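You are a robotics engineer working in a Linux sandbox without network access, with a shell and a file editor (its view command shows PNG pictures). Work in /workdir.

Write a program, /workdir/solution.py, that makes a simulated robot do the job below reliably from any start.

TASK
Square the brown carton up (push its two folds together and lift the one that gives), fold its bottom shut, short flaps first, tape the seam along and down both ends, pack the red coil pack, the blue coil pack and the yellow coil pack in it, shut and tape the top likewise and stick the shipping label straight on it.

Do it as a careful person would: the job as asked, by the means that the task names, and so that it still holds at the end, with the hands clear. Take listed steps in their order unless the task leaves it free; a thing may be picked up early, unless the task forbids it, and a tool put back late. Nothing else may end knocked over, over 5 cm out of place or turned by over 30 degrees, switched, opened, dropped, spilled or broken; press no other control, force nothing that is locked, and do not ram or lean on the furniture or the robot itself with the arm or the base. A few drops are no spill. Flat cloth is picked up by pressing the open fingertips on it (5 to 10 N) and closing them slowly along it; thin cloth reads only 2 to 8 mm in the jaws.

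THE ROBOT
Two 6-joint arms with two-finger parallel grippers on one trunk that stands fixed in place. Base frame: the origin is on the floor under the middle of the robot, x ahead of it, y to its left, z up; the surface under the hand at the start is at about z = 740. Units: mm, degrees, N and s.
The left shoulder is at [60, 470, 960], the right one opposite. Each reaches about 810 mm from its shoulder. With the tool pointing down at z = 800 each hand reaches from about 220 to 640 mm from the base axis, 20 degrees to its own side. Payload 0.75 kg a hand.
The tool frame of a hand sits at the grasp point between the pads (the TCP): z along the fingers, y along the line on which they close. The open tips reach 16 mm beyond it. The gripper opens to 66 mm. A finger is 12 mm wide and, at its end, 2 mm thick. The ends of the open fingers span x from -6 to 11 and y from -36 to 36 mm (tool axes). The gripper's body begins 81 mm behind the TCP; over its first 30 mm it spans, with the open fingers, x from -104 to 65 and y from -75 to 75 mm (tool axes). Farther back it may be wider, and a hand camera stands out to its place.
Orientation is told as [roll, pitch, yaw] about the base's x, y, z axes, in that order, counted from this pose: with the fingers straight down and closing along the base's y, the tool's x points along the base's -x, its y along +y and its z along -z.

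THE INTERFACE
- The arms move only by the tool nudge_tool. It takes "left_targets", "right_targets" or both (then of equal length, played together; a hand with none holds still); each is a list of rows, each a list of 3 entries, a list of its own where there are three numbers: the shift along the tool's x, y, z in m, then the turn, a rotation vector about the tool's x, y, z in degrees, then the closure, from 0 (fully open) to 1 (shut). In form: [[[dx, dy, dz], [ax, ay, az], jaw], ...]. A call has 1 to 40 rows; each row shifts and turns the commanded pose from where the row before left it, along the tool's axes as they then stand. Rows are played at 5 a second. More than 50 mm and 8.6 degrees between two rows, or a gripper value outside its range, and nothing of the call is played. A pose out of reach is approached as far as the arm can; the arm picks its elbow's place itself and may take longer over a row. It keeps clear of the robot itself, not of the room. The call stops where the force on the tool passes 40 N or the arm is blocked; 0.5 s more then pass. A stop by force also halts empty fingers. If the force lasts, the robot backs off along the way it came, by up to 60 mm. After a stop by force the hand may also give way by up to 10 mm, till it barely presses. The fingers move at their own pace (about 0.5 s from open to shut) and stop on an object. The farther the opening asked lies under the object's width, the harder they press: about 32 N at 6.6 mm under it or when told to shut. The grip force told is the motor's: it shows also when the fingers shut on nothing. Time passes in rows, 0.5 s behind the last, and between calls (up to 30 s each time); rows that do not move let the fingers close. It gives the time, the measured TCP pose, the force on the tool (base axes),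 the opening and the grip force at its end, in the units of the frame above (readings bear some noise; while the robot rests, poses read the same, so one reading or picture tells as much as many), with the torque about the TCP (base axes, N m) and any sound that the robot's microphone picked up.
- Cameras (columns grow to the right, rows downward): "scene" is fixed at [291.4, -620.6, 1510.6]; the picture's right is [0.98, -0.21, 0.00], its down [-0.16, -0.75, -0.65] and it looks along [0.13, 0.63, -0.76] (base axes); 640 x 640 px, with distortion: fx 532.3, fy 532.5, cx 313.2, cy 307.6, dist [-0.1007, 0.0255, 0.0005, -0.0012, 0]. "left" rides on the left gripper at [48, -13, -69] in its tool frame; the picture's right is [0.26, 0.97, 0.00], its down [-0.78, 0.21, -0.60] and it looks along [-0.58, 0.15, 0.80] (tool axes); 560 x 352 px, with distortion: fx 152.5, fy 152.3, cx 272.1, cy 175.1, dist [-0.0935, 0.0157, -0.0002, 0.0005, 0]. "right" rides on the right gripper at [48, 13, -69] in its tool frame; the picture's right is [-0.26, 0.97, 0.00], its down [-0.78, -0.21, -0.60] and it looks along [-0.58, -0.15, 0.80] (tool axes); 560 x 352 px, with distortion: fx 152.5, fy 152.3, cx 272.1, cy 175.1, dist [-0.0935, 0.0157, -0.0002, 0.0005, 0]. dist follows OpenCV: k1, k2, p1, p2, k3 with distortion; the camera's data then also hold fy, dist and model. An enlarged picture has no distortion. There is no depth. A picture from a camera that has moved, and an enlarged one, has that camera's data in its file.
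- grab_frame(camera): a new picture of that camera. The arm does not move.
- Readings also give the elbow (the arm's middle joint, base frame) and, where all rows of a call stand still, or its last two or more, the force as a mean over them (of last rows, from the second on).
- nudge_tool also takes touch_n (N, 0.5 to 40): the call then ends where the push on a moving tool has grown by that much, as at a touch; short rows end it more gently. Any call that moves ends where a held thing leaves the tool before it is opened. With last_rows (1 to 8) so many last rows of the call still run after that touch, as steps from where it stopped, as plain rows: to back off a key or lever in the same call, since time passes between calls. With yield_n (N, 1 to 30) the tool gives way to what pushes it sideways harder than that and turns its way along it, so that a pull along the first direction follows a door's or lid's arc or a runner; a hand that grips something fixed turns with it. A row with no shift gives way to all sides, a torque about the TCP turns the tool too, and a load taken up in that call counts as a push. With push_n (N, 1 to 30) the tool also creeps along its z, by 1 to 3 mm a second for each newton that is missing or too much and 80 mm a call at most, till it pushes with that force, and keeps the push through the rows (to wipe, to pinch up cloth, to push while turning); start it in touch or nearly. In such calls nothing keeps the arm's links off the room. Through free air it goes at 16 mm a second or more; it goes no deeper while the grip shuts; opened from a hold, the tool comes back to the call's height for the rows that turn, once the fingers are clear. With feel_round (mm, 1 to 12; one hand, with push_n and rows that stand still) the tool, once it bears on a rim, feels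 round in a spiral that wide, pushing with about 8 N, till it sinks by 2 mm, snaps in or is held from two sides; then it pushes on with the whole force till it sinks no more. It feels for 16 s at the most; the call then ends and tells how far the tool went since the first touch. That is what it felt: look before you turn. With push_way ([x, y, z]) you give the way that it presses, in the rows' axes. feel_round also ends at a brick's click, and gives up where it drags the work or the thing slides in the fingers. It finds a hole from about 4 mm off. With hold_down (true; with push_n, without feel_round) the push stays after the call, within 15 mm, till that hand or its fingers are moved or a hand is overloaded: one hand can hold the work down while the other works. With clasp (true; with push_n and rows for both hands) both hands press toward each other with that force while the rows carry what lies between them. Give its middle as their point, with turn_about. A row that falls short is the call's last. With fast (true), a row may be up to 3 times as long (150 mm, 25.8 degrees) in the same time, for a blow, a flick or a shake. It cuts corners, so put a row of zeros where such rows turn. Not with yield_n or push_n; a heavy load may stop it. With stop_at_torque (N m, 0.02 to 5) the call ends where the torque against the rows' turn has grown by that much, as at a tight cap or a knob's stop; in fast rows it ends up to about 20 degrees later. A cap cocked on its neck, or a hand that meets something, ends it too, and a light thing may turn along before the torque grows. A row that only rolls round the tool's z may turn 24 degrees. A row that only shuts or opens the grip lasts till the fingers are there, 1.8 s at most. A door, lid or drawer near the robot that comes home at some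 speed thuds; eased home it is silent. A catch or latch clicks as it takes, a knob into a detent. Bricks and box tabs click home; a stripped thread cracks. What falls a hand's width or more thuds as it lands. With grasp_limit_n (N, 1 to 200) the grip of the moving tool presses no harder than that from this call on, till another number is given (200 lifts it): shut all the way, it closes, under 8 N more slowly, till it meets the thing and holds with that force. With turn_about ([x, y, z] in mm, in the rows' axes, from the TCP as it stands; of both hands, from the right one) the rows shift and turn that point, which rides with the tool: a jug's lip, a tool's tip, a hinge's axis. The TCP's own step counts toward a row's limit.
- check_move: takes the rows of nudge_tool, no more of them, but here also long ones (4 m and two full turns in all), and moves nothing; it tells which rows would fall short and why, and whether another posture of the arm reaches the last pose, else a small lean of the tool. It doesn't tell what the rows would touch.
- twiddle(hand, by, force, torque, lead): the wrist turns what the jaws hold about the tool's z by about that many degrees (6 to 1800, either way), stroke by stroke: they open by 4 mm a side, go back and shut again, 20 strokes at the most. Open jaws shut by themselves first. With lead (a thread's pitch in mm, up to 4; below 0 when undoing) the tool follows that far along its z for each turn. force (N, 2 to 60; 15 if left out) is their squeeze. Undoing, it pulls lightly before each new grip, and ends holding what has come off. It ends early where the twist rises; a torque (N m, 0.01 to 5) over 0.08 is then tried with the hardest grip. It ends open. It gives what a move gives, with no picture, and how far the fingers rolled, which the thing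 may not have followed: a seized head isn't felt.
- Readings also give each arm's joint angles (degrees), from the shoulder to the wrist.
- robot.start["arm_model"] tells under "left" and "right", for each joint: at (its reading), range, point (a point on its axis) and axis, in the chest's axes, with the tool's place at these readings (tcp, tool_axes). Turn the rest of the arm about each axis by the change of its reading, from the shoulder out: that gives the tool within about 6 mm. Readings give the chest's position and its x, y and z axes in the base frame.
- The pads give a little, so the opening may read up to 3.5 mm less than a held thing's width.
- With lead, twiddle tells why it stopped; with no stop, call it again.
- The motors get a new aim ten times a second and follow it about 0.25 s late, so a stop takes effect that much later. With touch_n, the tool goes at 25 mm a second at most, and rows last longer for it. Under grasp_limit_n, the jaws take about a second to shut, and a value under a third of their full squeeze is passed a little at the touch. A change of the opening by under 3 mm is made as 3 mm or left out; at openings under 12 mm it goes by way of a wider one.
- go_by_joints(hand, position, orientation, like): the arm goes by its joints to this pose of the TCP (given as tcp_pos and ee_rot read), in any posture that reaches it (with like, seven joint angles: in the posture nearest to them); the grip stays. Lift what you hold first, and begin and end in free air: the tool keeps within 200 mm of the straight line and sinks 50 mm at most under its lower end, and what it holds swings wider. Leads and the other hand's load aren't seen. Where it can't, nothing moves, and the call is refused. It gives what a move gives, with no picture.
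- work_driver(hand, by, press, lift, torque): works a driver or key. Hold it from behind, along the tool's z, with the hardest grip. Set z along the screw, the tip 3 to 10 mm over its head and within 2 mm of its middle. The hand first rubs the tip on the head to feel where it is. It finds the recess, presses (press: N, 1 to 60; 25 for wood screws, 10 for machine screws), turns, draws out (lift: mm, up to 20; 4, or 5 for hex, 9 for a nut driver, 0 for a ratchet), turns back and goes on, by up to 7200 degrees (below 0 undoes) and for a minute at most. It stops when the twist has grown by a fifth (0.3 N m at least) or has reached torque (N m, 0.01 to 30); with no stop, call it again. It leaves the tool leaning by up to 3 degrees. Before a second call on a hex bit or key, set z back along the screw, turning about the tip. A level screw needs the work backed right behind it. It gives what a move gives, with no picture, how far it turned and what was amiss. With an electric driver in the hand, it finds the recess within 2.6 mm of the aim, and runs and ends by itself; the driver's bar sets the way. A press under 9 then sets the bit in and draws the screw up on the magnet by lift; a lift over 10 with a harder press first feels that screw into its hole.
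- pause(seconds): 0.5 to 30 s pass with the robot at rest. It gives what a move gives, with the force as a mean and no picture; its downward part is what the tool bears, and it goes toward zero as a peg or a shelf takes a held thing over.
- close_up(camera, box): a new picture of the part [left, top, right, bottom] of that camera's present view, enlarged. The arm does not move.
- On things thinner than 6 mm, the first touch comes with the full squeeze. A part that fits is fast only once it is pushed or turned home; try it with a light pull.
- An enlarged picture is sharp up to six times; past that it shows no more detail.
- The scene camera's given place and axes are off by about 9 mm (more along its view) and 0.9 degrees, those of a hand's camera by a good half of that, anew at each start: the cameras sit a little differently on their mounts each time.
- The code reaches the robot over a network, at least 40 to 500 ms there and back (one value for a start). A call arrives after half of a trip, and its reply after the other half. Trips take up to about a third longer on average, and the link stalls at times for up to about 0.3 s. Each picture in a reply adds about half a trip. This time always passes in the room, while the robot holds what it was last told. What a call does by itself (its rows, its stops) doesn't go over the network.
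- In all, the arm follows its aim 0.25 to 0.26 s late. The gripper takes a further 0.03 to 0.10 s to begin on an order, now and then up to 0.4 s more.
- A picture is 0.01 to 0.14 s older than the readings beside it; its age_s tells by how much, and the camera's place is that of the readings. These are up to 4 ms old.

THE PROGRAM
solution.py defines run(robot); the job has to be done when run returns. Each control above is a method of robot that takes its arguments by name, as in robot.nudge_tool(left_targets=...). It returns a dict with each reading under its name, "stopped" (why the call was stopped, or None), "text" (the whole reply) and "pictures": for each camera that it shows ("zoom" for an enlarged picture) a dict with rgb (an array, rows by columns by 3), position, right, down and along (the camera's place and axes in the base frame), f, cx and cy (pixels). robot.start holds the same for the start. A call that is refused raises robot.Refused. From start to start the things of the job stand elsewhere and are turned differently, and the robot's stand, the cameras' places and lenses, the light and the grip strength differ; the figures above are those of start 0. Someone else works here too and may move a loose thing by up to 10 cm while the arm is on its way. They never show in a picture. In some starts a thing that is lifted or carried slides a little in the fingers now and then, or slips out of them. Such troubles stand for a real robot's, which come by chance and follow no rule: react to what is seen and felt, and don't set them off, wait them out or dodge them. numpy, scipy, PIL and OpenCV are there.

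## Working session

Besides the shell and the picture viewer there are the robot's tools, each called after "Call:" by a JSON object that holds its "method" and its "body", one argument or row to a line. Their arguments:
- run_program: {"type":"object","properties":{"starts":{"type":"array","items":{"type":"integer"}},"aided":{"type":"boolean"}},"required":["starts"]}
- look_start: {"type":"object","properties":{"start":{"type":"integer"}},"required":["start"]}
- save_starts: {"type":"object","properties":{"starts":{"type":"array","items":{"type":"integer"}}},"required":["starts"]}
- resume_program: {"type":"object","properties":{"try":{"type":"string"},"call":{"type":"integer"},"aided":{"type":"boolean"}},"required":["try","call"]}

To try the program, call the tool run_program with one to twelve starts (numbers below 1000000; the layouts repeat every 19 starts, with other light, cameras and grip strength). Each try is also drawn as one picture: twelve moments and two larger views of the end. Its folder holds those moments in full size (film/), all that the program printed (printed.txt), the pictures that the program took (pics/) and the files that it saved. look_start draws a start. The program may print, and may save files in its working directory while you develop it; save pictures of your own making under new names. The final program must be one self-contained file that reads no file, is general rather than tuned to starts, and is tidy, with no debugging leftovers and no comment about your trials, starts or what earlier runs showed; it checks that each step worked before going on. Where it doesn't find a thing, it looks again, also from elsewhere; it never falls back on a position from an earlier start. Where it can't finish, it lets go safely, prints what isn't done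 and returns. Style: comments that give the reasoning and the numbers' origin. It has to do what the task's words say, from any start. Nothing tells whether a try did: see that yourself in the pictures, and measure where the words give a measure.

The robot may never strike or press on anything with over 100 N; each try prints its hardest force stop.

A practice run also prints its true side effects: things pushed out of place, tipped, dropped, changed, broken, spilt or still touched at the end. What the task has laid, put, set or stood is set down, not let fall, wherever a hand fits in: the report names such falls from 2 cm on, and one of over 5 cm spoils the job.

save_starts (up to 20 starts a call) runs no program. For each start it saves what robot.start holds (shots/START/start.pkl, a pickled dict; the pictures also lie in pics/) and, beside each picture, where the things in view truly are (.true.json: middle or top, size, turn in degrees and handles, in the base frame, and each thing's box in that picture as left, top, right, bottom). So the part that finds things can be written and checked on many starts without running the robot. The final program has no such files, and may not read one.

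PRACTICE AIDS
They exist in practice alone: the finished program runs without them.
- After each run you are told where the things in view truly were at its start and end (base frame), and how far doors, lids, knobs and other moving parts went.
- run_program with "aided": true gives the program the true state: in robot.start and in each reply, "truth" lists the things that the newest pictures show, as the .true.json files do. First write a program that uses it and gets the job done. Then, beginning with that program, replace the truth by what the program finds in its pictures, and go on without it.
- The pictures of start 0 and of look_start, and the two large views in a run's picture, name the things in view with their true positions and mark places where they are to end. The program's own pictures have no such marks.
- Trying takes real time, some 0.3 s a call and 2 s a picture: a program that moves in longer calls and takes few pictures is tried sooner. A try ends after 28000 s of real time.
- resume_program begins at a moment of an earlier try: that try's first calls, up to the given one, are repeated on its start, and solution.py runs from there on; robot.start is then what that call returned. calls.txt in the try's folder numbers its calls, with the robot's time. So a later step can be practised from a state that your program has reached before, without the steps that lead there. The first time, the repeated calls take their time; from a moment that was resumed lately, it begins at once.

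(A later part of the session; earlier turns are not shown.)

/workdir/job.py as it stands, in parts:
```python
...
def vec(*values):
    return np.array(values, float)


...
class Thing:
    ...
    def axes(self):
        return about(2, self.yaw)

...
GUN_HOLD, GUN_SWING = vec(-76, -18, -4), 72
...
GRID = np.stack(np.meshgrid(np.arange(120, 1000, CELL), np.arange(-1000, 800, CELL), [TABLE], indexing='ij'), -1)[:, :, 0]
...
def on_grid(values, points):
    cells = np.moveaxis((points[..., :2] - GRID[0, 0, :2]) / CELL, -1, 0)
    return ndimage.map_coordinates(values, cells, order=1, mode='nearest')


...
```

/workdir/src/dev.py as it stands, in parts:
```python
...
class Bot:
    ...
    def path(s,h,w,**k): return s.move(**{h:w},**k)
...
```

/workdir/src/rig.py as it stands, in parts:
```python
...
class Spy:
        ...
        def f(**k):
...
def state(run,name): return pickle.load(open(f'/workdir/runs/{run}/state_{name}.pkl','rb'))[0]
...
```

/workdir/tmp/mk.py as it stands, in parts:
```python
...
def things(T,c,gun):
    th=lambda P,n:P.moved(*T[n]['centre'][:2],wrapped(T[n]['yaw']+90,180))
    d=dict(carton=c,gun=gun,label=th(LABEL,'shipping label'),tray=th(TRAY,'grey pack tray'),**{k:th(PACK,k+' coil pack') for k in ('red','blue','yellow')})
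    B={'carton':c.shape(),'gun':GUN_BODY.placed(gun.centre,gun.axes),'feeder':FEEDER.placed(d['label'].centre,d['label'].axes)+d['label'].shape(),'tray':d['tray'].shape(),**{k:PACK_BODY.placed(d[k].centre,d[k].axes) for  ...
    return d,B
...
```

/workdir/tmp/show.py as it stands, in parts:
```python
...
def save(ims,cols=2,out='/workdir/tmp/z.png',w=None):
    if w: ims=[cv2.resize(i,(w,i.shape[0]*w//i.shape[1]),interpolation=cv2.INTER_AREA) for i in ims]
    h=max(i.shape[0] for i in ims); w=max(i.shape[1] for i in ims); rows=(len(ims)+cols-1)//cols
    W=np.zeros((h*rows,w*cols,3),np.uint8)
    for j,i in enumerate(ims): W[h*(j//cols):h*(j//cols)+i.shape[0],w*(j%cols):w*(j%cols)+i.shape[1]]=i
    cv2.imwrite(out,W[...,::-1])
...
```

```bash
cd /workdir; cat src/rig.py; cat src/whole.py; cat brief.sh; cat tmp/ed.py; cat tmp/tt.py
```

```text
"""dev rig around job.py: logging, truth, checkpoints, dry runs"""
import sys,os,pickle,time,traceback,json,glob; sys.path.insert(0,'/workdir'); sys.path.insert(0,'/workdir/tmp')
import job
from job import *
from show import save,draw,classes
_log=None
def log(*a):
    global _log
    if _log is None: _log=open('log.txt','a')
    print(*a,file=_log,flush=True)
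class Spy:
    def __init__(s,robot,n=0):
        s.r=robot; s.n=n; s.T={}; s.start=robot.start; s.Refused=robot.Refused; s.note(robot.start); s.dry=isinstance(robot,Dry)
    def note(s,r):
        s.last=r; s.seen=[]
        for t in r.get('truth') or []: s.T[t['name']]=t; s.seen.append(t['name'])
    def __getattr__(s,name):
        def f(**k):
            s.n+=1; r=getattr(s.r,name)(**k); s.note(r)
            if 'left_ft_force' in r and not s.dry:
                f=[np.linalg.norm(r[h+'_ft_force']) for h in HANDS]
                if max(f)>30: log(f'[{s.n}] force',vec(*f).round(),[x.name+str(x.lineno) for x in traceback.extract_stack() if x.filename.endswith('job.py')][:2])
            if r.get('stopped') or 'out of reach' in r['text']: log(f'[{s.n}] !!',[l[:230] for l in r['text'].split('\n') if l.startswith('stopped') or 'out of reach' in l])
            odd=[w for l in r['text'].split('\n') if l.startswith('heard:') for w in l[6:].split(',') if w.strip()!='rip']
            if odd: log(f'[{s.n}] heard',odd)
            return r
        return f
class Dry:
    dry=True
    class Refused(Exception): pass
    def __init__(s,start): s.start=start; s.r={k:v for k,v in start.items() if k!='pictures'}; s.r['text']=''; s.rows=0
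    def fill(s):
        s.r['stopped']=None
        for h,a in s.body.arms.items():
            c=forward(h,joints_for(h,a.aim,a.errors)); s.r[h+'_tcp_pos']=c.p; s.r[h+'_ee_rot']=Rotation.from_matrix(c.R@FINGERS_DOWN).as_euler('xyz',degrees=True); s.r[h+'_joint angles']=np.insert(joints_for(h,a.aim,a.errors),2,0); s.r[h+'_gripper_width']=max(a.opening,52 if a.holds in COLOURS else 22)
        return dict(s.r)
    def nudge_tool(s,**k):
        for v in k.values():
            if isinstance(v,list):
                assert 0<len(v)<=40
                for d,a,j in v: assert np.linalg.norm(d)<=.05 and np.linalg.norm(a)<=8.6 and 0<=j<=1
                n=len(v)
        s.rows+=n; return s.fill()
    def go_by_joints(s,**k): return s.fill()
    def pause(s,**k): return s.fill()
    def grab_frame(s,camera):
        p=dict(s.start['pictures'][camera])
        if camera in HANDS:
            a=s.body.arms[camera]; m=s.body.mounts[camera]; R=a.read.R@m.R; p.update(position=a.read.p+a.read.R@m.p,right=R[:,0],down=R[:,1],along=R[:,2])
        return {'pictures':{camera:p},'text':'','stopped':None}
def begin(robot,state=None):
    if state is None: J=Job(Spy(robot))
    else:
        J,n,T=pickle.load(open(state,'rb')); J.body.robot=Spy(robot,n); J.body.robot.T={**T,**J.body.robot.T}
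    if isinstance(robot,Dry): robot.body=J.body
    return J
def checkpoint(J,name):
    s=J.body.robot; J.body.robot=None; pickle.dump((J,s.n,s.T),open(f'state_{name}.pkl','wb')); J.body.robot=s; log('## checkpoint',name,'call',s.n,'t',s.last.get('time'))
def pack_views(views): return [(v.camera,cv2.imencode('.png',v.rgb)[1],v.mount,v.joints,v.lens,v.distortion) for v in views]
def unpack_views(P,casts,errors):
    return [View(c,dict(rgb=cv2.imdecode(im,1),f=K[0,0],fy=K[1,1],cx=K[0,2],cy=K[1,2],dist=d),m,q,casts[c]).place(errors) for c,im,m,q,K,d in P]
def err(a): return a.pose.p+a.pose.R@FINGERTIP-a.goal.p-a.goal.R@FINGERTIP
def gauge(c,T):
    """truth frame -> the program's frame, from the flat carton"""
    t=T['brown carton']; return (c.centre-75*c.along)*vec(1,1,0),vec(*t['centre'][:2],0),c.yaw-t['yaw']
def true_of(G,t,dyaw=0,key='centre'): return G[0]+about(2,G[2])@(vec(*t[key])-G[1]),t.get('yaw',0)+G[2]+dyaw
def versus(G,thing,t,dyaw=0):
    if thing is None: return 'NONE'
    if t is None: return f'({thing.x:.0f},{thing.y:.0f},{thing.yaw:.0f})'
    p,a=true_of(G,t,dyaw); return str(vec(thing.x-p[0],thing.y-p[1],wrapped(thing.yaw-a,180)))
def truecarton(J):
    """truth in the program's frame: centre, yaw, wall, hinge angles"""
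    s=J.body.robot
    if s.dry or not s.T: return ''
    T={n[13:]:s.T[n] for n in s.seen if n.startswith('brown carton')}; G=J.G
    ang=' '.join(''.join(w[0] for w in k.split()[:2]).replace('fb','Fb').replace('ft','Ft')+str(round(t['now'])) for k,t in sorted(T.items(),key=lambda a:a[0].split()[1:2]) if 'now' in t and k not in('back wall','right wall'))
    if 'left wall' in T and 'right wall' in T:
        l,r=(true_of(G,T[k])[0] for k in('left wall','right wall')); return f"true {(l+r)/2} {bearing(r-l):.1f} {ang}"
    return 'true ? '+ang
def cs(c): return f"({c.x:.1f},{c.y:.1f}) {c.yaw:.1f} w{c.wall:.0f} f{vec(*c.flaps).round().astype(int)}"
def watch(J):
    """log each measurement"""
    def wrap(c,views,room,span=0):
        f,share=_fc(c,views,room,span); J.body.robot.views=views
        log(f'[{J.body.robot.n}] seen',cs(f),f'{share:.2f}','d',(f.centre-c.centre)[:2].round(),truecarton(J))
        pickle.dump(dict(views=pack_views(views),casts=J.body.casts,errors=J.body.errors,expected=c,found=f,room=room,T={n:J.body.robot.T[n] for n in J.body.robot.seen}),open(f'm{J.body.robot.n:03d}.pkl','wb'))
        return f,share
    job.find_carton=wrap
    if J.body.robot.dry:
        job.Body.feel_down=lambda b,p:{h:np.zeros(3) for h in p}
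        job.find_carton=lambda c,v,r,span=0:(c,1); job.find=lambda t,*a:t
_fc=job.find_carton

def resume(robot,run,name):
    import re
    J=begin(robot,f'/workdir/runs/{run}/state_{name}.pkl')
    if not hasattr(J,'G'): J.G=gauge(J.carton,J.body.robot.T)
    for k in SOUGHT:
        t=J.things[k]; J.things[k]=SOUGHT[k].thing.moved(t.x,t.y,t.yaw)
    watch(J); watch_find(J); return upgrade(J)
def guarded(J,f):
    try: f()
    except Trouble as e:
        log('TROUBLE',e,[l.strip().split(', ',1)[1] for l in traceback.format_exc().split('\n') if 'job.py' in l])
        if J.body.robot.dry: raise
def feel(J,tag='',hands=HANDS,truth=True):
    s=J.body.robot; F={h:vec(*s.last.get(h+'_ft_force',(0,0,0))).round().astype(int) for h in hands}
    if truth and not s.dry: s.grab_frame(camera='scene')
    log(f'[{s.n}]',tag,*[f'{h[0]} F{F[h]} off{J.body.arms[h].offset.round().astype(int)} w{J.body.arms[h].width:.1f}' for h in hands],truecarton(J) if truth else '')
def trueroller(J,R):
    """true roller (way, across, up), lean, and the carton's shift"""
    s=J.body.robot; s.grab_frame(camera='scene'); g=s.T['red tape gun']; c=true_of(J.G,g)[0]; h=J.G[0]+about(2,J.G[2])@(vec(*g['handles'][0])-J.G[1])
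    A=J.body.right.pose.R@R.held(0).R; A=Rotation.align_vectors([unit(c-h),A[:,2]],[unit(vec(93,18,0)),Z],weights=[100,1])[0].as_matrix()
    r=(c+A@ROLLER-R.carton.point(0,0,TOP))@R.axes; t=s.T['brown carton']; m=true_of(J.G,t)[0]+R.carton.across*77
    return f"true {r.round().astype(int)} lean {math.degrees(math.atan2(A[:,0]@R.axes[:,0],-A[2,0])):.0f} carton {((m-R.carton.centre)@R.axes).round().astype(int)}"
def watch_roller(J,truth=True):
    go=job.Roller.go
    def wrap(R,way,up,lean,push=(0,0),twist=0,trim=0,**k):
        h=go(R,way,up,lean,push,twist,trim,**k); s=J.body.robot
        if s.dry: return ['rip','snap']
        F=vec(*s.last['right_ft_force'])@R.axes
        log(f'[{s.n}] {way:.0f} {up:.0f} {lean} F{push} lack{R.lack.round().astype(int)} tw{R.twist:.1f} b{R.bias.round().astype(int)} f{F.round().astype(int)}',trueroller(J,R) if truth else '',' '.join(h)); return h
    job.Roller.go=wrap
    def held(v):
        x=(72,0) if J.body.robot.dry else _fh(v); log('hold',x); return x
    job.find_held_gun=held
_fh=job.find_held_gun
def viewof(J,path):
    p=json.load(open(path[:-4]+'.json')); p['rgb']=cv2.imread(path)[...,::-1].copy(); return J.body.view(path[:-4].split('_')[-1],p)
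def state(run,name): return pickle.load(open(f'/workdir/runs/{run}/state_{name}.pkl','rb'))[0]
def watch_find(J):
    def wrap(thing,views,masks,span,turn):
        f=_f(thing,views,masks,span,turn); s=J.body.robot
        name={gun_masks:'red tape gun',label_masks:'shipping label',tray_masks:'grey pack tray'}.get(masks) or getattr(masks,'keywords',{}).get('colour','label')+' coil pack'
        if masks.__class__ is partial and 'colour' not in masks.keywords: name='shipping label'
        log(f'[{s.n}] find',name,span,None if f is None else f'({f.x:.0f},{f.y:.0f},{f.yaw:.0f})',versus(J.G,f,s.T.get(name),0 if 'gun' in name else 90) if f is not None and name in s.seen else ''); return f
    if not J.body.robot.dry: job.find=wrap
_f=job.find
def watch_steps(J,first=0,last=99):
    """the whole job with a checkpoint before each step"""
    steps=J.steps(); rec=job.__dict__.setdefault('_rec',job.Job.recover)
    def recover(s):
        e=sys.exc_info(); log(f'[{s.body.robot.n}] recover'); rec(s)
    job.Job.recover=recover
    for i,(what,step) in enumerate(steps):
        if not first<=i<=last: continue
        def logged():
            try: step()
            except Trouble as e:
                log(f'[{J.body.robot.n}] TROUBLE {what}:',e,[l.strip().split(', ')[2][3:]+l.strip().split(', ')[1][5:] for l in traceback.format_exc().split('\n') if 'job.py' in l]); raise
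        if not J.attempt(what,logged):
            log('GAVE UP',what); J.give_up(); return False
        if i==0:
            if J.body.robot.T: J.G=gauge(J.carton,J.body.robot.T)
            watch(J); watch_find(J)
        checkpoint(J,f's{i+1}')
    return True
def upgrade(J):
    for a in J.body.arms.values(): a.__dict__.setdefault('holds',None)
    for k,v in dict(gun_home=None,views=[],or_else=[],handle_width=21.7,hold=(72,0)).items(): J.__dict__.setdefault(k,v)
    return J
def watch_tape(J):
    """one line for each pass"""
    go,fin=job.__dict__.setdefault('_ro',(job.Roller.go,job.Roller.finish))
    def wrap(R,way,up,lean,push=(0,0),*a,**k):
        h=go(R,way,up,lean,push,*a,**k)
        if J.body.robot.dry: return ['rip','snap']
        R.__dict__.setdefault('tr',[]).append(f"{way:.0f},{up:.0f}"+(f"F{push[0]}" if push[0] and not push[1] else '')+':'+''.join(x[0] for x in h)+(f"!{R.lack.round().astype(int)}" if abs(R.lack).max()>9 else '')); return h
    def finish(R):
        try: fin(R)
        finally: log(f'[{J.body.robot.n}] tape',vec(*R.hold).round(),R.bias.round(),' '.join(x for x in getattr(R,'tr',[]) if x[-1]!=':'))
    job.Roller.go=wrap; job.Roller.finish=finish
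    if J.body.robot.dry:
        job.find_held_gun=lambda v: (72,0); job.is_taped=lambda c,v: c.flaps==SHUT
def start_of(robot):
    p=robot.start['left_tcp_pos']
    return os.environ.get('START')
def watch_route(J):
    fr=job.__dict__.setdefault('_fr',job.find_route)
    def wrap(hand,start,goal,balls,distance,sway=2):
        try: return fr(hand,start,goal,balls,distance,sway)
        except Trouble:
            pts,r=arm_balls(hand,np.stack([start,goal]),balls); room=J.room
            for q,p in zip((start,goal),pts):
                d={n:s.distance(p)-r for n,s in {**room.things,'fixed':room.fixed}.items()}; d['table']=p[:,2]-TABLE-r; d['all']=distance(p)-r
                log('  route',hand,q.round(),{n:(int(v.min()),int(v.argmin())) for n,v in d.items() if v.min()<25},len(balls))
            s=J.body.robot; J.body.robot=None; pickle.dump((J,hand,start,goal,balls,sway),open(f'route_{os.environ.get("START","")}.pkl','wb')); J.body.robot=s
            raise
    job.find_route=wrap
def watch_bring(J):
    _bring=job.__dict__.setdefault('_b',job.Job.bring)
    def bring(s,yaws,runs,cargo=(),avoid=Boxes()):
        c0=s.carton; c=_bring(s,yaws,runs,cargo,avoid); log('~',getattr(runs,'__name__','')[:4],f'{c.x:.0f},{c.y:.0f},{c.yaw:.0f}' if c is not c0 else '',int(min(room_for(s.room,runs(c),HERE,cargo),room_for_carton(s.room,c,HERE,avoid))[0])); return c
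    job.Job.bring=bring
def carry_on(robot,run,i,last=99):
    J=resume(robot,run,f's{i}'); watch_bring(J); watch_route(J); watch_tape(J); watch_steps(J,i,last); return J
def spy_moves(J,truth=False):
    mv=job.Body.move
    def move(b,paths,**k):
        try: mv(b,paths,**k)
        finally: feel(J,str(traceback.extract_stack()[-2].lineno),hands=list(paths),truth=truth)
    job.Body.move=move
def flat_truth(J):
    s=J.body.robot; s.grab_frame(camera='scene'); t=s.T['brown carton']; p,a=true_of(J.G,t)
    return p+heading(a)*75,a
import sys; sys.path.insert(0,'/workdir/src')
from rig import *
def run(robot):
    if isinstance(robot,Dry):
        J=upgrade(resume(robot,'069_start'+os.environ['START'],'survey')); first=1; job.TRIES=1
        rs=job.__dict__.setdefault('_rs',job.relay_spot)
        def spot(room): x=rs(room); log('~ relay',int(x[0])); return x
        job.relay_spot=spot; log('=== start',os.environ['START'])
    else: J=begin(robot); first=0
    watch_bring(J); watch_route(J); watch_tape(J); watch_steps(J,first)
#!/bin/bash
# brief.sh RUN : troubles of each start of a run
for d in /workdir/runs/$1*; do echo "== $(basename $d) $(grep -c '## check' $d/log.txt) steps, $(grep '## check' $d/log.txt | tail -1 | cut -d' ' -f3-5)"; grep "TROUBLE\|GAVE\|!!\|route \|tape \[" $d/log.txt | cut -c1-${W:-260}; grep -A12 Traceback $d/printed.txt | tail -5; done
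def sub(f,*pairs):
    f='/workdir/parts/'+[n for n in __import__('os').listdir('/workdir/parts') if n.startswith(f)][0]; s=open(f).read()
    for a,b in pairs:
        assert s.count(a)==1,(f,a,s.count(a)); s=s.replace(a,b)
    open(f,'w').write(s)
def cut(f,a,b,new):
    f='/workdir/parts/'+[n for n in __import__('os').listdir('/workdir/parts') if n.startswith(f)][0]; s=open(f).read()
    assert s.count(a)==1,(f,a,s.count(a)); i=s.index(a); j=s.index(b,i+1) if b else len(s); open(f,'w').write(s[:i]+new+s[j:])
"""per spot tint contrast and view cosines for all post-tape measurements"""
import sys,re; sys.path.insert(0,'/workdir/src')
from rig import *
for d in sorted(glob.glob('/workdir/runs/09[39]*')):
    L=open(d+'/log.txt').read().split('\n'); out=[]
    for i,l in enumerate(L):
        if '] tape [' in l:
            n=next((m for m in L[i:] if '] seen' in m),None)
            if not n: continue
            n=int(n[1:n.index(']')]); D=pickle.load(open(f'{d}/m{n:03d}.pkl','rb')); V=unpack_views(D['views'],D['casts'],D['errors']); c=D['found']; o=[]
            for side in (-1,1):
                P=np.array([[c.point(side*END,a,TOP-down) for a in (0,-48,48)] for down in (12,28)])
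                v=max(V,key=lambda v:unit(v.origin-P[0,0])@c.along*side); t=v.read(v.hues[...,0]-v.hues[...,1],P)
                o.append(f"c{unit(v.origin-P[0,0])@c.along*side:.2f} "+' '.join(f'{x:.2f}' for x in t[:,0]-t[:,1:].max(1)))
            out.append(f'{n}: '+' / '.join(o))
    print(d[14:],' | '.join(out[:3]))
```

```bash
cd /workdir; for s in 3 310 102 0; do echo == $s; tail -14 runs/099_start$s/log.txt | cut -c1-220; done; nproc; free -g | head -2
```

```text
== 3
~ labe 404,-143,-81 22
[681] find red tape gun 130 (339,-571,-56) [-2.7 -1.6  0. ]
[692] find red tape gun 130 (372,-534,-106) [-2.1 -0.4  0.4]
## checkpoint s16 call 692 t None
[694] find shipping label 130 (591,-363,-9) [-1.4  0.2  0.2]
## checkpoint s17 call 703 t None
## checkpoint s18 call 713 t 1601.8
[714] TROUBLE press it down: refused: the controller broke the call off; the robot may have moved ['press_label2188', 'approach1098', 'travel1079', 'play998', 'call965']
[714] recover
[718] recover
[722] recover
[726] recover
GAVE UP press it down
[730] recover
== 310
[678] find shipping label 130 (675,-365,18) [-1.8 -2.7 -0.4]
## checkpoint s17 call 687 t None
## checkpoint s18 call 696 t 1535.0
[697] TROUBLE press it down: refused: the controller broke the call off; the robot may have moved ['press_label2188', 'approach1098', 'travel1079', 'play998', 'call965']
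[697] recover
[701] recover
[711] seen (427.2,-187.8) -39.8 w91 f[90 90 84 92] 0.86 d [-0. -1.] true [ 428.1 -187.2  792. ] -39.6 lt90 rt90 bt90 Ft90 lw90
[714] force [11. 30.] ['attempt2233', 'press_label2191']
[715] force [ 8. 33.] ['attempt2233', 'press_label2192']
[721] force [ 5. 31.] ['attempt2233', 'press_label2192']
[729] seen (427.7,-188.7) -39.2 w90 f[90 90 86 92] 0.89 d [ 0. -1.] true [ 429.6 -188.7  792. ] -39.2 lt90 rt90 bt90 Ft90 lw90
[729] find shipping label 40 (411,-214,141) [ 0.5  0.5 -0.9]
## checkpoint s19 call 729 t None
## checkpoint s20 call 731 t 1622.0
== 102
~ labe 389,-149,-51 19
[792] find red tape gun 130 (384,-625,-49) [ 1.5 -0.9 -0.4]
[803] find red tape gun 130 (400,-550,-89) [-0.3 -0.8 -0.2]
## checkpoint s16 call 803 t None
[805] find shipping label 130 (631,-329,1) [0.9 0.3 0.2]
## checkpoint s17 call 814 t None
## checkpoint s18 call 824 t 1942.3
[827] force [ 1. 36.] ['attempt2233', 'press_label2191']
[833] force [ 1. 33.] ['attempt2233', 'press_label2191']
[834] force [ 1. 31.] ['attempt2233', 'press_label2192']
[842] seen (388.7,-151.1) -49.5 w89 f[90 90 87 87] 0.88 d [-0. -2.] true [ 391.1 -153.3  792. ] -49.6 lt90 rt90 bt90 Ft90 lw90
[842] find shipping label 40 (366,-176,130) [-0.4  0.7  0. ]
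## checkpoint s19 call 842 t None
## checkpoint s20 call 844 t 1992.7
== 0
[661] seen (379.8,-226.4) -45.7 w90 f[90 90 87 87] 0.93 d [ 1. -0.] true [ 379.2 -226.   792. ] -45.7 lt90 rt90 bt90 Ft90 lw90
## checkpoint s15 call 661 t None
[680] seen (343.1,-66.1) -80.8 w90 f[90 90 92 87] 0.94 d [ 3. -2.] true [344.  -66.1 792. ] -80.6 rt90 lt90 bt90 Ft90 lw90
~ labe 343,-66,-81 15
[682] find red tape gun 130 (361,-608,-53) [ 0.4 -1.6  0.2]
[693] find red tape gun 130 (371,-514,-104) [ 0.1 -1.8  0.2]
## checkpoint s16 call 693 t None
[695] find shipping label 130 (572,-227,12) [-0.2 -0.9 -0.1]
## checkpoint s17 call 704 t None
## checkpoint s18 call 714 t 1709.8
[732] seen (342.9,-84.0) -77.4 w90 f[90 90 88 88] 0.95 d [ -0. -18.] true [344.5 -83.6 792. ] -77.8 rt90 lt90 bt90 Ft90 lw90
[732] find shipping label 40 (306,-90,102) [-1.2 -1.5 -0.1]
## checkpoint s19 call 732 t None
## checkpoint s20 call 734 t 1758.2
2
               total        used        free      shared  buff/cache   available
Mem:               3           0           3           0           0           3
```

```bash
cd /workdir; ls runs/099_start3 | head -50; tail -32 runs/099_start3/calls.txt | cut -c1-200
```

```text
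calls.txt
film
film.png
log.txt
m068.pkl
m085.pkl
m102.pkl
m132.pkl
m149.pkl
m165.pkl
m183.pkl
m216.pkl
m236.pkl
m317.pkl
m337.pkl
m358.pkl
m379.pkl
m422.pkl
m465.pkl
m508.pkl
m526.pkl
m560.pkl
m580.pkl
m660.pkl
m679.pkl
pics
printed.txt
solution.py
state_s1.pkl
state_s10.pkl
state_s11.pkl
state_s12.pkl
state_s13.pkl
state_s14.pkl
state_s15.pkl
state_s16.pkl
state_s17.pkl
state_s18.pkl
state_s2.pkl
state_s3.pkl
state_s4.pkl
state_s5.pkl
state_s6.pkl
state_s7.pkl
state_s8.pkl
state_s9.pkl
697 1558.2 s grab_frame
698 1558.5 s grab_frame
699 1560.3 s nudge_tool
700 1562.4 s nudge_tool
701 1564.1 s nudge_tool
702 1571.3 s nudge_tool
703 1571.5 s grab_frame
704 1572.7 s nudge_tool
705 1584.0 s nudge_tool
706 1586.1 s nudge_tool
707 1586.3 s grab_frame
708 1586.6 s grab_frame
709 1588.5 s nudge_tool
710 1595.0 s nudge_tool
711 1596.5 s nudge_tool
712 1600.7 s nudge_tool
713 1601.8 s nudge_tool
714 1606.9 s go_by_joints
715 1608.0 s nudge_tool
716 1609.5 s go_by_joints
717 1614.6 s go_by_joints
718 1615.7 s nudge_tool
719 1617.5 s go_by_joints
720 1623.1 s go_by_joints
721 1624.2 s nudge_tool
722 1626.2 s go_by_joints
723 1631.1 s go_by_joints
724 1632.2 s nudge_tool
725 1634.0 s go_by_joints
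726 1639.3 s go_by_joints
727 1640.5 s nudge_tool
728 1642.4 s go_by_joints
```

```bash
cd /workdir; tail -32 runs/099_start213/log.txt | cut -c1-240; cat film.sh; cat tmp/mv.py
```

```text
## checkpoint s3 call 150 t None
[169] seen (313.9,-93.3) -88.6 w83 f[ 0 -2  2  1] 0.98 d [4. 7.] true [312.9 -95.1 866. ] -88.7 lb0 rb0 Fb1 bb0 lt0 rt0 lw83
## checkpoint s4 call 169 t None
[189] seen (313.4,-91.9) -87.6 w90 f[ 1 -3  2  0] 0.93 d [-1.  1.] true [313.4 -93.1 866. ] -88.0 rb0 lb0 Fb1 bb0 lt0 Ft0 rt0 lw91
[207] seen (313.5,-91.3) -88.1 w90 f[72 78  2  1] 0.93 d [0. 1.] true [312.4 -92.6 866. ] -88.0 lb76 rb76 Fb1 bb0 lt0 rt0 lw90
## checkpoint s5 call 207 t None
[243] seen (316.7,-92.1) -87.8 w89 f[85 84 46 43] 0.88 d [ 3. -1.] true [317.4 -92.6 866. ] -88.0 rb87 Fb44 lb87 bb46 lt0 rt0 Ft0 lw90
## checkpoint s6 call 243 t None
[262] seen (344.9,-231.3) -44.1 w90 f[85 84 43 43] 0.96 d [-4. -1.] true [ 345.9 -231.6  866. ] -44.6 lb86 rb86 Fb44 bb45 lt0 rt0 Ft1 lw90
~ tapi 345,-231,-44 1
[264] find red tape gun 130 (329,-610,-70) [ 1.3 -1.   0.3]
[321] heard [' snap']
[322] tape [71.  2.] [ 1. -2. -5.] -146,-43:![ 2 -3 -9] -128,-43F3:r -128,-29F4:r -128,-10F4:r -101,16:r -96,16:r -50,16:r![11  1 -2] 25,16:rrrrr 70,16:rr 82,16:r 92,16:r 128,-6F-15:r 128,-28F-17:r 128,-43F-17:r 128,-43F-15:![11  1 -6] 128,
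[324] heard [' snap']
[328] !! ['stopped in row 11 (right hand): the force on the tool passed its limit at 52 N (the readings are from after the stop); the commanded pose is now the measured one']
[328] TROUBLE tape the bottom: stopped in row 11 (right hand): the force on the tool passed its limit at 52 N (the readings are from after the stop); the commanded pose is now the measured one ['seal2062', 'put_gun2023', 'go1019', 'move1016
[328] recover
  route right [ -21.  -21.  123.  -11.   65. -128.] {'all': (21, 52)} 88
  route right [22.  2. 88.  0. 90. 22.] {'carton': (-18, 61), 'all': (-18, 61)} 88
[331] recover
  route right [ -21.  -22.  110.  -10.   79. -131.] {} 88
  route right [22.  2. 88.  0. 90. 22.] {'carton': (-18, 61), 'all': (-18, 61)} 88
[335] recover
  route right [ -21.  -22.  110.  -10.   79. -131.] {} 88
  route right [22.  2. 88.  0. 90. 22.] {'carton': (-18, 61), 'all': (-18, 61)} 88
[337] recover
  route right [ -21.  -22.  110.  -10.   79. -131.] {} 88
  route right [22.  2. 88.  0. 90. 22.] {'carton': (-18, 61), 'all': (-18, 61)} 88
GAVE UP tape the bottom
[339] recover
  route right [ -21.  -22.  110.  -10.   79. -131.] {} 88
  route right [22.  2. 88.  0. 90. 22.] {'carton': (-18, 61), 'all': (-18, 61)} 88
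#!/bin/bash
# film.sh first last [x0 y0 x1 y1]: cropped film frames of the last run -> tmp/z.png
python3 - "$@" <<'P'
import sys,glob
from PIL import Image,ImageDraw
d=sorted(glob.glob('/workdir/runs/*'))[-1]; a=[int(v) for v in sys.argv[1:]]; fs=sorted(glob.glob(d+'/film/*.png'))[a[0]:a[1]+1]; box=a[2:] or [200,70,460,330]
w=400; h=w*(box[3]-box[1])//(box[2]-box[0]); n=min(3,len(fs)); o=Image.new('RGB',(w*n,h*((len(fs)+2)//3)))
for i,f in enumerate(fs):
    im=Image.open(f).convert('RGB').crop(box).resize((w,h),Image.LANCZOS); ImageDraw.Draw(im).text((2,2),f.split('/')[-1],fill='red'); o.paste(im,(w*(i%3),h*(i//3)))
o.save('/workdir/tmp/z.png')
P
"""mv.py RUN N.. : draw measurements (refitted); unexplained points red"""
import sys; sys.path.insert(0,'/workdir/src')
from rig import *
ims=[]; d=sorted(glob.glob(f'/workdir/runs/{sys.argv[1]}*'))[0]
for n in sys.argv[2:]:
    D=pickle.load(open(f'{d}/m{int(n):03d}.pkl','rb')); V=unpack_views(D['views'],D['casts'],D['errors'])
    room=D.get('room') or pickle.load(open(d+'/state_parked.pkl','rb'))[0].room; c,sh=find_carton(D['expected'],V,room); print(n,cs(c),round(sh,2))
    for v in V:
        o=v.outline(*carton_masks(v),c.shape(),60,room.on_bare_table); im=draw(v,c.shape(),[],2,(255,255,255)); u=(v.pixels(c.centre)*2).astype(int); h=250 if v.camera!='scene' else 230
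        if o.sights.shape[1]:
            r=misses(c.shape(),[o]); ok=misses(c.shape(),[o],1)>r+.05; print('  ',v.camera,len(r),np.percentile(r,[5,25,50,75,95]),round(ok.mean(),2))
            for p,a,k in zip(v.pixels(v.origin+o.sights[0]@v.axes.T*300),r,ok): cv2.circle(im,tuple(int(x) for x in (p+.5)*2),2,(255,255,0) if not k else (0,255,255) if abs(a)<3 else (255,0,0),-1)
        im=np.pad(im,((h,h),(h,h),(0,0)))[u[1]:u[1]+2*h,u[0]:u[0]+2*h] if (u>0).all() else im
        ims.append(cv2.resize(im,(380,380),interpolation=cv2.INTER_AREA))
save(ims,3)
```

View /workdir/runs/099_start213/film.png

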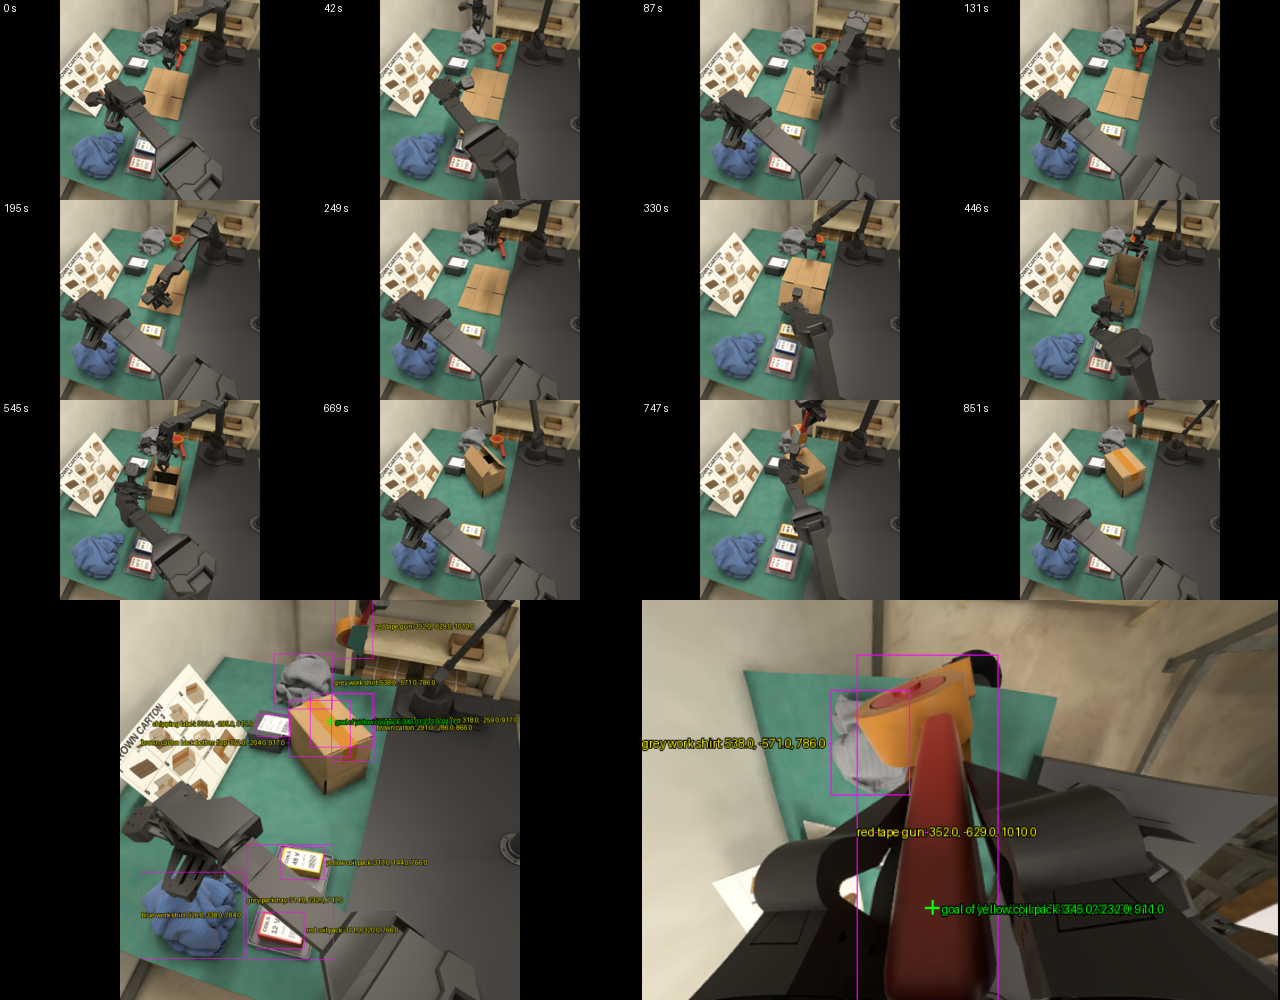

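```bash
cd /workdir; sed -n 2015,2028p job.py; diff <(cat parts/*.py) job.py | head -5; sed -n 320,332p runs/099_start213/calls.txt; ls runs/099_start213/film runs/099_start213/pics | tail -42 | tr '\n' ' '; tail -20 runs/099_start213/printed.txt
```

```text
    def put_gun(self):
        """Stand the gun on its nose and lay it down about that, where it lay."""
        body, gun = self.body, self.things['gun']
        tilt = max(self.weigh_gun()[0] - 55, 0)
        body.approach('right', [gun_raised(gun, 55, 70), gun_raised(gun, 55, 0, tilt), gun_pick(gun)])
        body.go('right', gun_raised(gun, 55, 15, tilt), step=12)
        body.right.load = (GUN_WEIGHT / 2, FINGERTIP)
        body.go('right', *(gun_raised(gun, angle, 0, tilt * angle / 55) for angle in (55, 45, 35, 25, 15, 6)), step=8)
        body.right.unload()
        body.go('right', gun_pick(gun), step=5, settle=2)
        self.note('gun', gun)
        self.release_gun(gun)

320 793.5 s nudge_tool
321 795.7 s nudge_tool
322 798.4 s nudge_tool
323 800.2 s nudge_tool
324 804.4 s nudge_tool
325 804.7 s grab_frame
326 813.4 s nudge_tool
327 815.1 s nudge_tool
328 818.1 s nudge_tool
329 819.9 s nudge_tool
330 821.0 s go_by_joints
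331 827.6 s nudge_tool
332 831.5 s go_by_joints
253_left.json 253_left.png 254_scene.json 254_scene.png 277_right.json 277_right.png 279_right.json 279_right.png 283_left.json 283_left.png 286_left.json 286_left.png 287_right.json 287_right.png 288_scene.json 288_scene.png 298_right.json 298_right.png 300_right.json 300_right.png 302_left.json 302_left.png 304_right.json 304_right.png 308_right.json 308_right.png 309_scene.json 309_scene.png 315_right.json 315_right.png 317_right.json 317_right.png 321_left.json 321_left.png 322_right.json 322_right.png 323_scene.json 323_scene.png 324_right.json 324_right.png 368_right.json 368_right.png tape the bottom: stopped in row 11 (right hand): the force on the tool passed its limit at 52 N (the readings are from after the stop); the commanded pose is now the measured one
tape the bottom: no clear way for the right arm
tape the bottom: no clear way for the right arm
tape the bottom: no clear way for the right arm
tape the bottom: no clear way for the right arm
```

```bash
cd /workdir; grep -h "TROUBLE" runs/099_start213/log.txt | head -1 | cut -c200-; grep -n "def put_gun" -A9 job.py | grep -n "go(" | cut -c1-60; grep "force \[" runs/09[39]*/log.txt | sed 's/.*attempt[0-9]*., //' | sort | uniq -c | sort -rn | head -20; grep "find red tape" runs/099*/log.txt | cut -c6-90
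```

```text
2062', 'put_gun2023', 'go1019', 'move1016', 'play998', 'call965']
6:2021-        body.go('right', gun_raised(gun, 55, 15, tilt
8:2023-        body.go('right', *(gun_raised(gun, angle, 0, 
10:2025-        body.go('right', gun_pick(gun), step=5, sett
     10 'square1823']
      9 'seal2061']
      7 'seal2039']
      5 'square1813']
      3 'press_label2192']
      3 'press_label2191']
      2 'stand_upright2095']
      2 'square1800']
      2 'square1790']
      1 'stand_bottom_up1864']
      1 'square1795']
      1 'lay_on_side2083']
099_start0/log.txt:[41] find red tape gun 130 (375,-510,-103) [1.  0.1 0.7]
099_start0/log.txt:[52] find red tape gun 130 (366,-603,-52) [ 0.5 -2.7  0. ]
099_start0/log.txt:[227] find red tape gun 130 (367,-603,-50) [ 1.  -3.1  1.5]
099_start0/log.txt:[298] find red tape gun 130 (362,-606,-51) [ 0.7 -2.7 -0.1]
099_start0/log.txt:[583] find red tape gun 130 (363,-605,-52) [ 1.6 -1.5 -0.9]
099_start0/log.txt:[653] find red tape gun 130 (361,-608,-53) [ 0.3 -2.4  0.4]
099_start0/log.txt:[682] find red tape gun 130 (361,-608,-53) [ 0.4 -1.6  0.2]
099_start0/log.txt:[693] find red tape gun 130 (371,-514,-104) [ 0.1 -1.8  0.2]
099_start102/log.txt:[38] find red tape gun 130 (398,-550,-90) [1.4 0.8 0.1]
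099_start102/log.txt:[49] find red tape gun 130 (379,-626,-48) [ 1.6 -1.5  0.3]
099_start102/log.txt:[281] find red tape gun 130 (379,-626,-48) [ 2.2 -1.2  1. ]
099_start102/log.txt:[351] find red tape gun 130 (381,-627,-48) [ 1.2 -1.4 -0.1]
099_start102/log.txt:[691] find red tape gun 130 (382,-626,-49) [ 2.9 -0.4 -1.2]
099_start102/log.txt:[765] find red tape gun 130 (384,-626,-49) [ 2.  -2.3 -0.1]
099_start102/log.txt:[792] find red tape gun 130 (384,-625,-49) [ 1.5 -0.9 -0.4]
099_start102/log.txt:[803] find red tape gun 130 (400,-550,-89) [-0.3 -0.8 -0.2]
099_start213/log.txt:[41] find red tape gun 130 (301,-505,-90) [0.9 0.3 0.4]
099_start213/log.txt:[52] find red tape gun 130 (328,-609,-70) [ 0.5 -0.2  0. ]
099_start213/log.txt:[264] find red tape gun 130 (329,-610,-70) [ 1.3 -1.   0.3]
099_start3/log.txt:[39] find red tape gun 130 (382,-529,-104) [-2.4 -0.2 -0. ]
099_start3/log.txt:[50] find red tape gun 130 (348,-567,-56) [-2.3 -1.1 -0.2]
099_start3/log.txt:[238] find red tape gun 130 (349,-566,-55) [-1.9 -0.4  0.4]
099_start3/log.txt:[309] find red tape gun 130 (345,-568,-55) [-2.5 -0.5  0.3]
099_start3/log.txt:[582] find red tape gun 130 (345,-568,-55) [-2.1  0.1  0.9]
099_start3/log.txt:[652] find red tape gun 130 (340,-570,-55) [-1.8 -0.5  0.3]
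099_start3/log.txt:[681] find red tape gun 130 (339,-571,-56) [-2.7 -1.6  0. ]
099_start3/log.txt:[692] find red tape gun 130 (372,-534,-106) [-2.1 -0.4  0.4]
099_start310/log.txt:[39] find red tape gun 130 (442,-602,-102) [-3.6 -0.8 -0. ]
099_start310/log.txt:[50] find red tape gun 130 (441,-639,-101) [-3.5 -2.1 -0.4]
099_start310/log.txt:[203] find red tape gun 130 (443,-640,-100) [-1.5 -2.5  0.8]
099_start310/log.txt:[277] find red tape gun 130 (442,-636,-99) [-3.8 -1.5 -0.6]
099_start310/log.txt:[577] find red tape gun 130 (442,-637,-99) [-3.1 -2.5 -0.5]
099_start310/log.txt:[655] find red tape gun 130 (440,-635,-98) [-3.4 -1.9 -0.4]
099_start310/log.txt:[665] find red tape gun 130 (443,-633,-96) [-0.9 -0.1  1.6]
099_start310/log.txt:[676] find red tape gun 130 (437,-606,-102) [-2.8 -2.  -0.5]
099_start427/log.txt:[40] find red tape gun 130 (353,-544,-99) [-3.9  1.2 -0.1]
099_start427/log.txt:[51] find red tape gun 130 (344,-584,-51) [-2.9 -0.4  0. ]
099_start427/log.txt:[224] find red tape gun 130 (346,-584,-50) [-1.5 -0.7  0.8]
099_start427/log.txt:[301] find red tape gun 130 (342,-584,-50) [-3.1 -0.4  0. ]
099_start427/log.txt:[321] find red tape gun 130 (343,-583,-49) [-2.1  0.8  0.7]
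099_start427/log.txt:[393] find red tape gun 130 (341,-584,-50) [-3.1 -0.9  0.2]
099_start427/log.txt:[413] find red tape gun 130 (342,-582,-49) [-1.8  0.3  0.9]
099_start427/log.txt:[485] find red tape gun 130 (344,-586,-49) [-3.  -0.3 -0.4]
099_start427/log.txt:[505] find red tape gun 130 (346,-585,-49) [-1.5  0.8  0.3]
099_start427/log.txt:[577] find red tape gun 130 (348,-590,-49) [-2.5 -0.7  0.2]
099_start427/log.txt:[597] find red tape gun 130 (349,-590,-48) [-1.4  0.1  0.7]
099_start427/log.txt:[668] find red tape gun 130 (350,-592,-49) [-3.5 -0.5  0.3]
```

```bash
cd /workdir; python3 - <<'P'
from PIL import Image
import glob
d='runs/099_start213/'
fs=sorted(glob.glob(d+'film/*')); print(fs[-4:])
a=Image.open(fs[-1]).convert('RGB'); print(a.size)
b=Image.open(d+'pics/368_right.png').convert('RGB')
o=Image.new('RGB',(1200,400)); o.paste(a.crop((250,0,570,200)).resize((640,400),Image.LANCZOS),(0,0)); o.paste(b,(640,0)); o.save('tmp/z.png')
P
```

```text
['runs/099_start213/film/08_545s.png', 'runs/099_start213/film/09_669s.png', 'runs/099_start213/film/10_747s.png', 'runs/099_start213/film/11_851s.png']
(640, 400)
```

View /workdir/tmp/z.png

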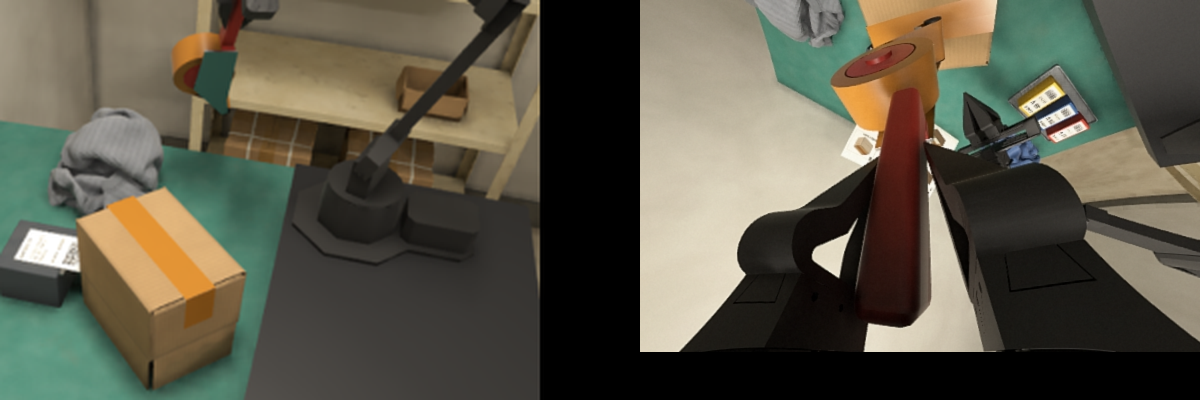

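```bash
cd /workdir; cat > tmp/nose.py <<'P'
import sys; sys.path.insert(0,'/workdir/src')
from rig import *
for d in sorted(glob.glob('/workdir/runs/09[39]*')):
    try: J=state(d[14:],'s2')
    except Exception as e: continue
    g=J.things['gun']; h=J.gun_home; f=lambda g,p: int(-on_grid(J.room.from_table,(g.centre+g.axes@p)[None])[0])
    T=J.room.from_table<0; xs,ys=GRID[...,0][T],GRID[...,1][T]
    nose=GUN_HOLD+vec(226,0,-25)
    print(d[14:],'home',vec(h.x,h.y,h.yaw).round(),'nose in',f(h,nose),'berth',vec(g.x,g.y,g.yaw).round(),'nose in',f(g,nose),(g.centre+g.axes@nose).round(),'table x',xs.min(),xs.max(),'y',ys.min(),ys.max())
P
python3 tmp/nose.py; cat dryall.sh; ls runs | grep 069 | tr '\n' ' '
```

```text
093_start0 home [ 374. -511. -103.] nose in 92 berth [ 345. -624.  -52.] nose in -8 [ 422. -754.  740.] table x 210.0 990.0 y -740.0 470.0
093_start1 home [ 398. -506.  -98.] nose in 82 berth [ 367. -564.  -48.] nose in 38 [ 454. -688.  740.] table x 250.0 990.0 y -730.0 490.0
093_start3 home [ 382. -529. -104.] nose in 84 berth [ 349. -567.  -56.] nose in 84 [ 419. -701.  740.] table x 250.0 990.0 y -780.0 430.0
093_start7 home [ 399. -549.  -90.] nose in 76 berth [ 367. -619.  -49.] nose in 30 [ 452. -744.  740.] table x 240.0 990.0 y -770.0 430.0
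099_start0 home [ 375. -510. -103.] nose in 83 berth [ 366. -603.  -52.] nose in 3 [ 445. -732.  740.] table x 210.0 990.0 y -730.0 470.0
099_start102 home [ 398. -550.  -90.] nose in 74 berth [ 379. -626.  -48.] nose in 24 [ 465. -751.  740.] table x 250.0 990.0 y -770.0 430.0
099_start213 home [ 301. -505.  -90.] nose in 80 berth [ 328. -609.  -70.] nose in -21 [ 362. -756.  740.] table x 160.0 950.0 y -730.0 480.0
099_start3 home [ 382. -529. -104.] nose in 74 berth [ 348. -567.  -56.] nose in 83 [ 418. -701.  740.] table x 250.0 990.0 y -780.0 430.0
099_start310 home [ 442. -602. -102.] nose in 86 berth [ 441. -639. -101.] nose in 51 [ 395. -783.  740.] table x 300.0 990.0 y -830.0 380.0
099_start427 home [ 353. -544.  -99.] nose in 46 berth [ 344. -584.  -51.] nose in 23 [ 425. -712.  740.] table x 190.0 990.0 y -730.0 480.0
#!/bin/bash
cd /workdir; ./build.sh; cp solution.py tmp/keep.py; cp src/whole.py solution.py; timeout 570 python3 dry.py ${@:-0 1 3 7 8 13 14 15} | grep -v "dry ok" | uniq | cut -c1-300; cp tmp/keep.py solution.py
grep -v "^## check\|tape \[\|relay\|pack \|recover\|GAVE" tmp/log.txt | uniq | cut -c1-200 | tr '\n' ' ' | sed 's/===/\n/g' | cut -c1-500
069_start0 069_start1 069_start13 069_start14 069_start15 069_start3 069_start7 069_start8 
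```

```bash
cd /workdir; for s in 102 310; do grep -B3 -A6 "TROUBLE \(lay\|stand\)" runs/099_start$s/log.txt | cut -c1-330 | sed 's/the force on the tool passed its limit//; s/(the readings are from after the stop); the commanded pose is now the measured one//'; echo; done; grep -h "force.*\(stand_\|lay_on\)" runs/09[39]*/log.txt; grep -n "def room_in_joints" -A8 job.py
```

```text
[377] seen (384.5,-179.4) -80.6 w91 f[90 90 88 93] 0.92 d [-0.  1.] true [ 384.7 -180.3  866. ] -80.2 rb90 lb90 Fb90 bb90 lt0 rt0 Ft0 lw90
~ <lam 384,-179,-81 19
[389] !! ['stopped in row 9 (left hand):  at 40 N ']
[389] TROUBLE lay it on its side: stopped in row 9 (left hand):  at 40 N  ['lay_on_side2083', 'tumble1853', 'move1016', 'play998', 'call965']
[389] recover
[407] seen (387.4,-195.3) -80.3 w90 f[90 70 88 36] 0.55 d [  3. -16.] true [ 360.3 -200.9  819. ] -79.9 rb90 bb90 lb90 Fb90 bt1 rt0 lt0 lw90
[407] seen (360.7,-201.2) -80.1 w89 f[90 90 90 90] 0.86 d [ 1. -1.] true [ 360.3 -200.9  819. ] -79.9 rb90 bb90 lb90 Fb90 bt1 rt0 lt0 lw90
## checkpoint s8 call 407 t None
[417] !! ['stopped in row 13 (left hand):  at 40 N ']
[417] TROUBLE stand it upright: stopped in row 13 (left hand):  at 40 N  ['stand_upright2095', 'tumble1853', 'move1016', 'play998', 'call965']
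[417] recover
[434] seen (411.3,-192.2) -79.6 w88 f[90 90 90 90] 0.29 d [51.  9.] true [ 451.7 -183.   792. ] -80.2 lb90 rb90 bb90 rt0 lt0 bt1 Ft0 lw90
[434] seen (453.4,-181.6) -79.9 w90 f[2 0 1 2] 0.96 d [ 3. -2.] true [ 451.7 -183.   792. ] -80.2 lb90 rb90 bb90 rt0 lt0 bt1 Ft0 lw90
## checkpoint s9 call 434 t None
~ pack  18
[436] find red coil pack 130 (390,284,2) [-2.9  1.9  0.4]

[303] seen (412.1,-163.9) -80.1 w90 f[90 90 89 88] 0.96 d [2. 1.] true [ 412.4 -164.8  866. ] -79.8 lb90 rb90 Fb90 bb90 lt0 rt0 Ft0 lw90
~ <lam 412,-164,-80 17
[313] !! ['stopped in row 9 (left hand):  at 40 N ']
[313] TROUBLE lay it on its side: stopped in row 9 (left hand):  at 40 N  ['lay_on_side2083', 'tumble1853', 'move1016', 'play998', 'call965']
[313] recover
[330] seen (407.2,-174.0) -80.3 w90 f[74 70 90 42] 0.61 d [ -5. -10.] true [ 381.  -179.6  819. ] -79.5 rb90 bb90 lb90 Fb90 bt1 rt0 lt0 lw90
[330] seen (379.9,-180.0) -79.8 w89 f[90 90 90 90] 0.94 d [-0.  0.] true [ 381.  -179.6  819. ] -79.5 rb90 bb90 lb90 Fb90 bt1 rt0 lt0 lw90
## checkpoint s8 call 330 t None
[340] !! ['stopped in row 13 (left hand):  at 40 N ']
[340] TROUBLE stand it upright: stopped in row 13 (left hand):  at 40 N  ['stand_upright2095', 'tumble1853', 'move1016', 'play998', 'call965']
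[340] recover
[357] seen (407.0,-170.6) -78.2 w90 f[90 90 90 90] 0.28 d [27.  9.] true [ 453.9 -160.5  792. ] -79.5 lb90 rb90 bb90 lt0 rt0 bt1 Ft0 lw90
[357] seen (455.2,-160.5) -80.0 w90 f[2 0 1 3] 0.96 d [ 5. -1.] true [ 453.9 -160.5  792. ] -79.5 lb90 rb90 bb90 lt0 rt0 bt1 Ft0 lw90
## checkpoint s9 call 357 t None
~ pack  19
[359] find red coil pack 130 (441,305,-1) [ 1.1  1.9 -0.7]

[355] force [31. 22.] ['attempt2233', 'stand_upright2095']
[185] force [31. 25.] ['attempt2233', 'stand_bottom_up1864']
[389] TROUBLE lay it on its side: stopped in row 9 (left hand): the force on the tool passed its limit at 40 N (the readings are from after the stop); the commanded pose is now the measured one ['lay_on_side2083', 'tumble1853', 'move1016', 'play998', 'call965']
[417] TROUBLE stand it upright: stopped in row 13 (left hand): the force on the tool passed its limit at 40 N (the readings are from after the stop); the commanded pose is now the measured one ['stand_upright2095', 'tumble1853', 'move1016', 'play998', 'call965']
[349] force [33. 20.] ['attempt2233', 'lay_on_side2083']
[370] force [32. 22.] ['attempt2233', 'stand_upright2095']
[313] TROUBLE lay it on its side: stopped in row 9 (left hand): the force on the tool passed its limit at 40 N (the readings are from after the stop); the commanded pose is now the measured one ['lay_on_side2083', 'tumble1853', 'move1016', 'play998', 'call965']
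[340] TROUBLE stand it upright: stopped in row 13 (left hand): the force on the tool passed its limit at 40 N (the readings are from after the stop); the commanded pose is now the measured one ['stand_upright2095', 'tumble1853', 'move1016', 'play998', 'call965']
230:def room_in_joints(q):
231-    """Degrees to the nearest joint limit. An elbow within 30 degrees of straight counts as one:
232-    there the joints' friction reads as so much force that the robot stops itself."""
233-    return np.minimum(np.minimum(q - JOINT_RANGE[0], JOINT_RANGE[1] - q).min(-1), q[..., 2] - ELBOW_OFFSET - 30)
234-
235-
236-def joint_torques(hand, chain, point, force):
237-    """N m that the joints must give for the arm to exert `force` at `point`."""
238-    pivots = np.array([SHOULDER[hand]] * 2 + [chain.elbow] + [chain.wrist] * 3)
```

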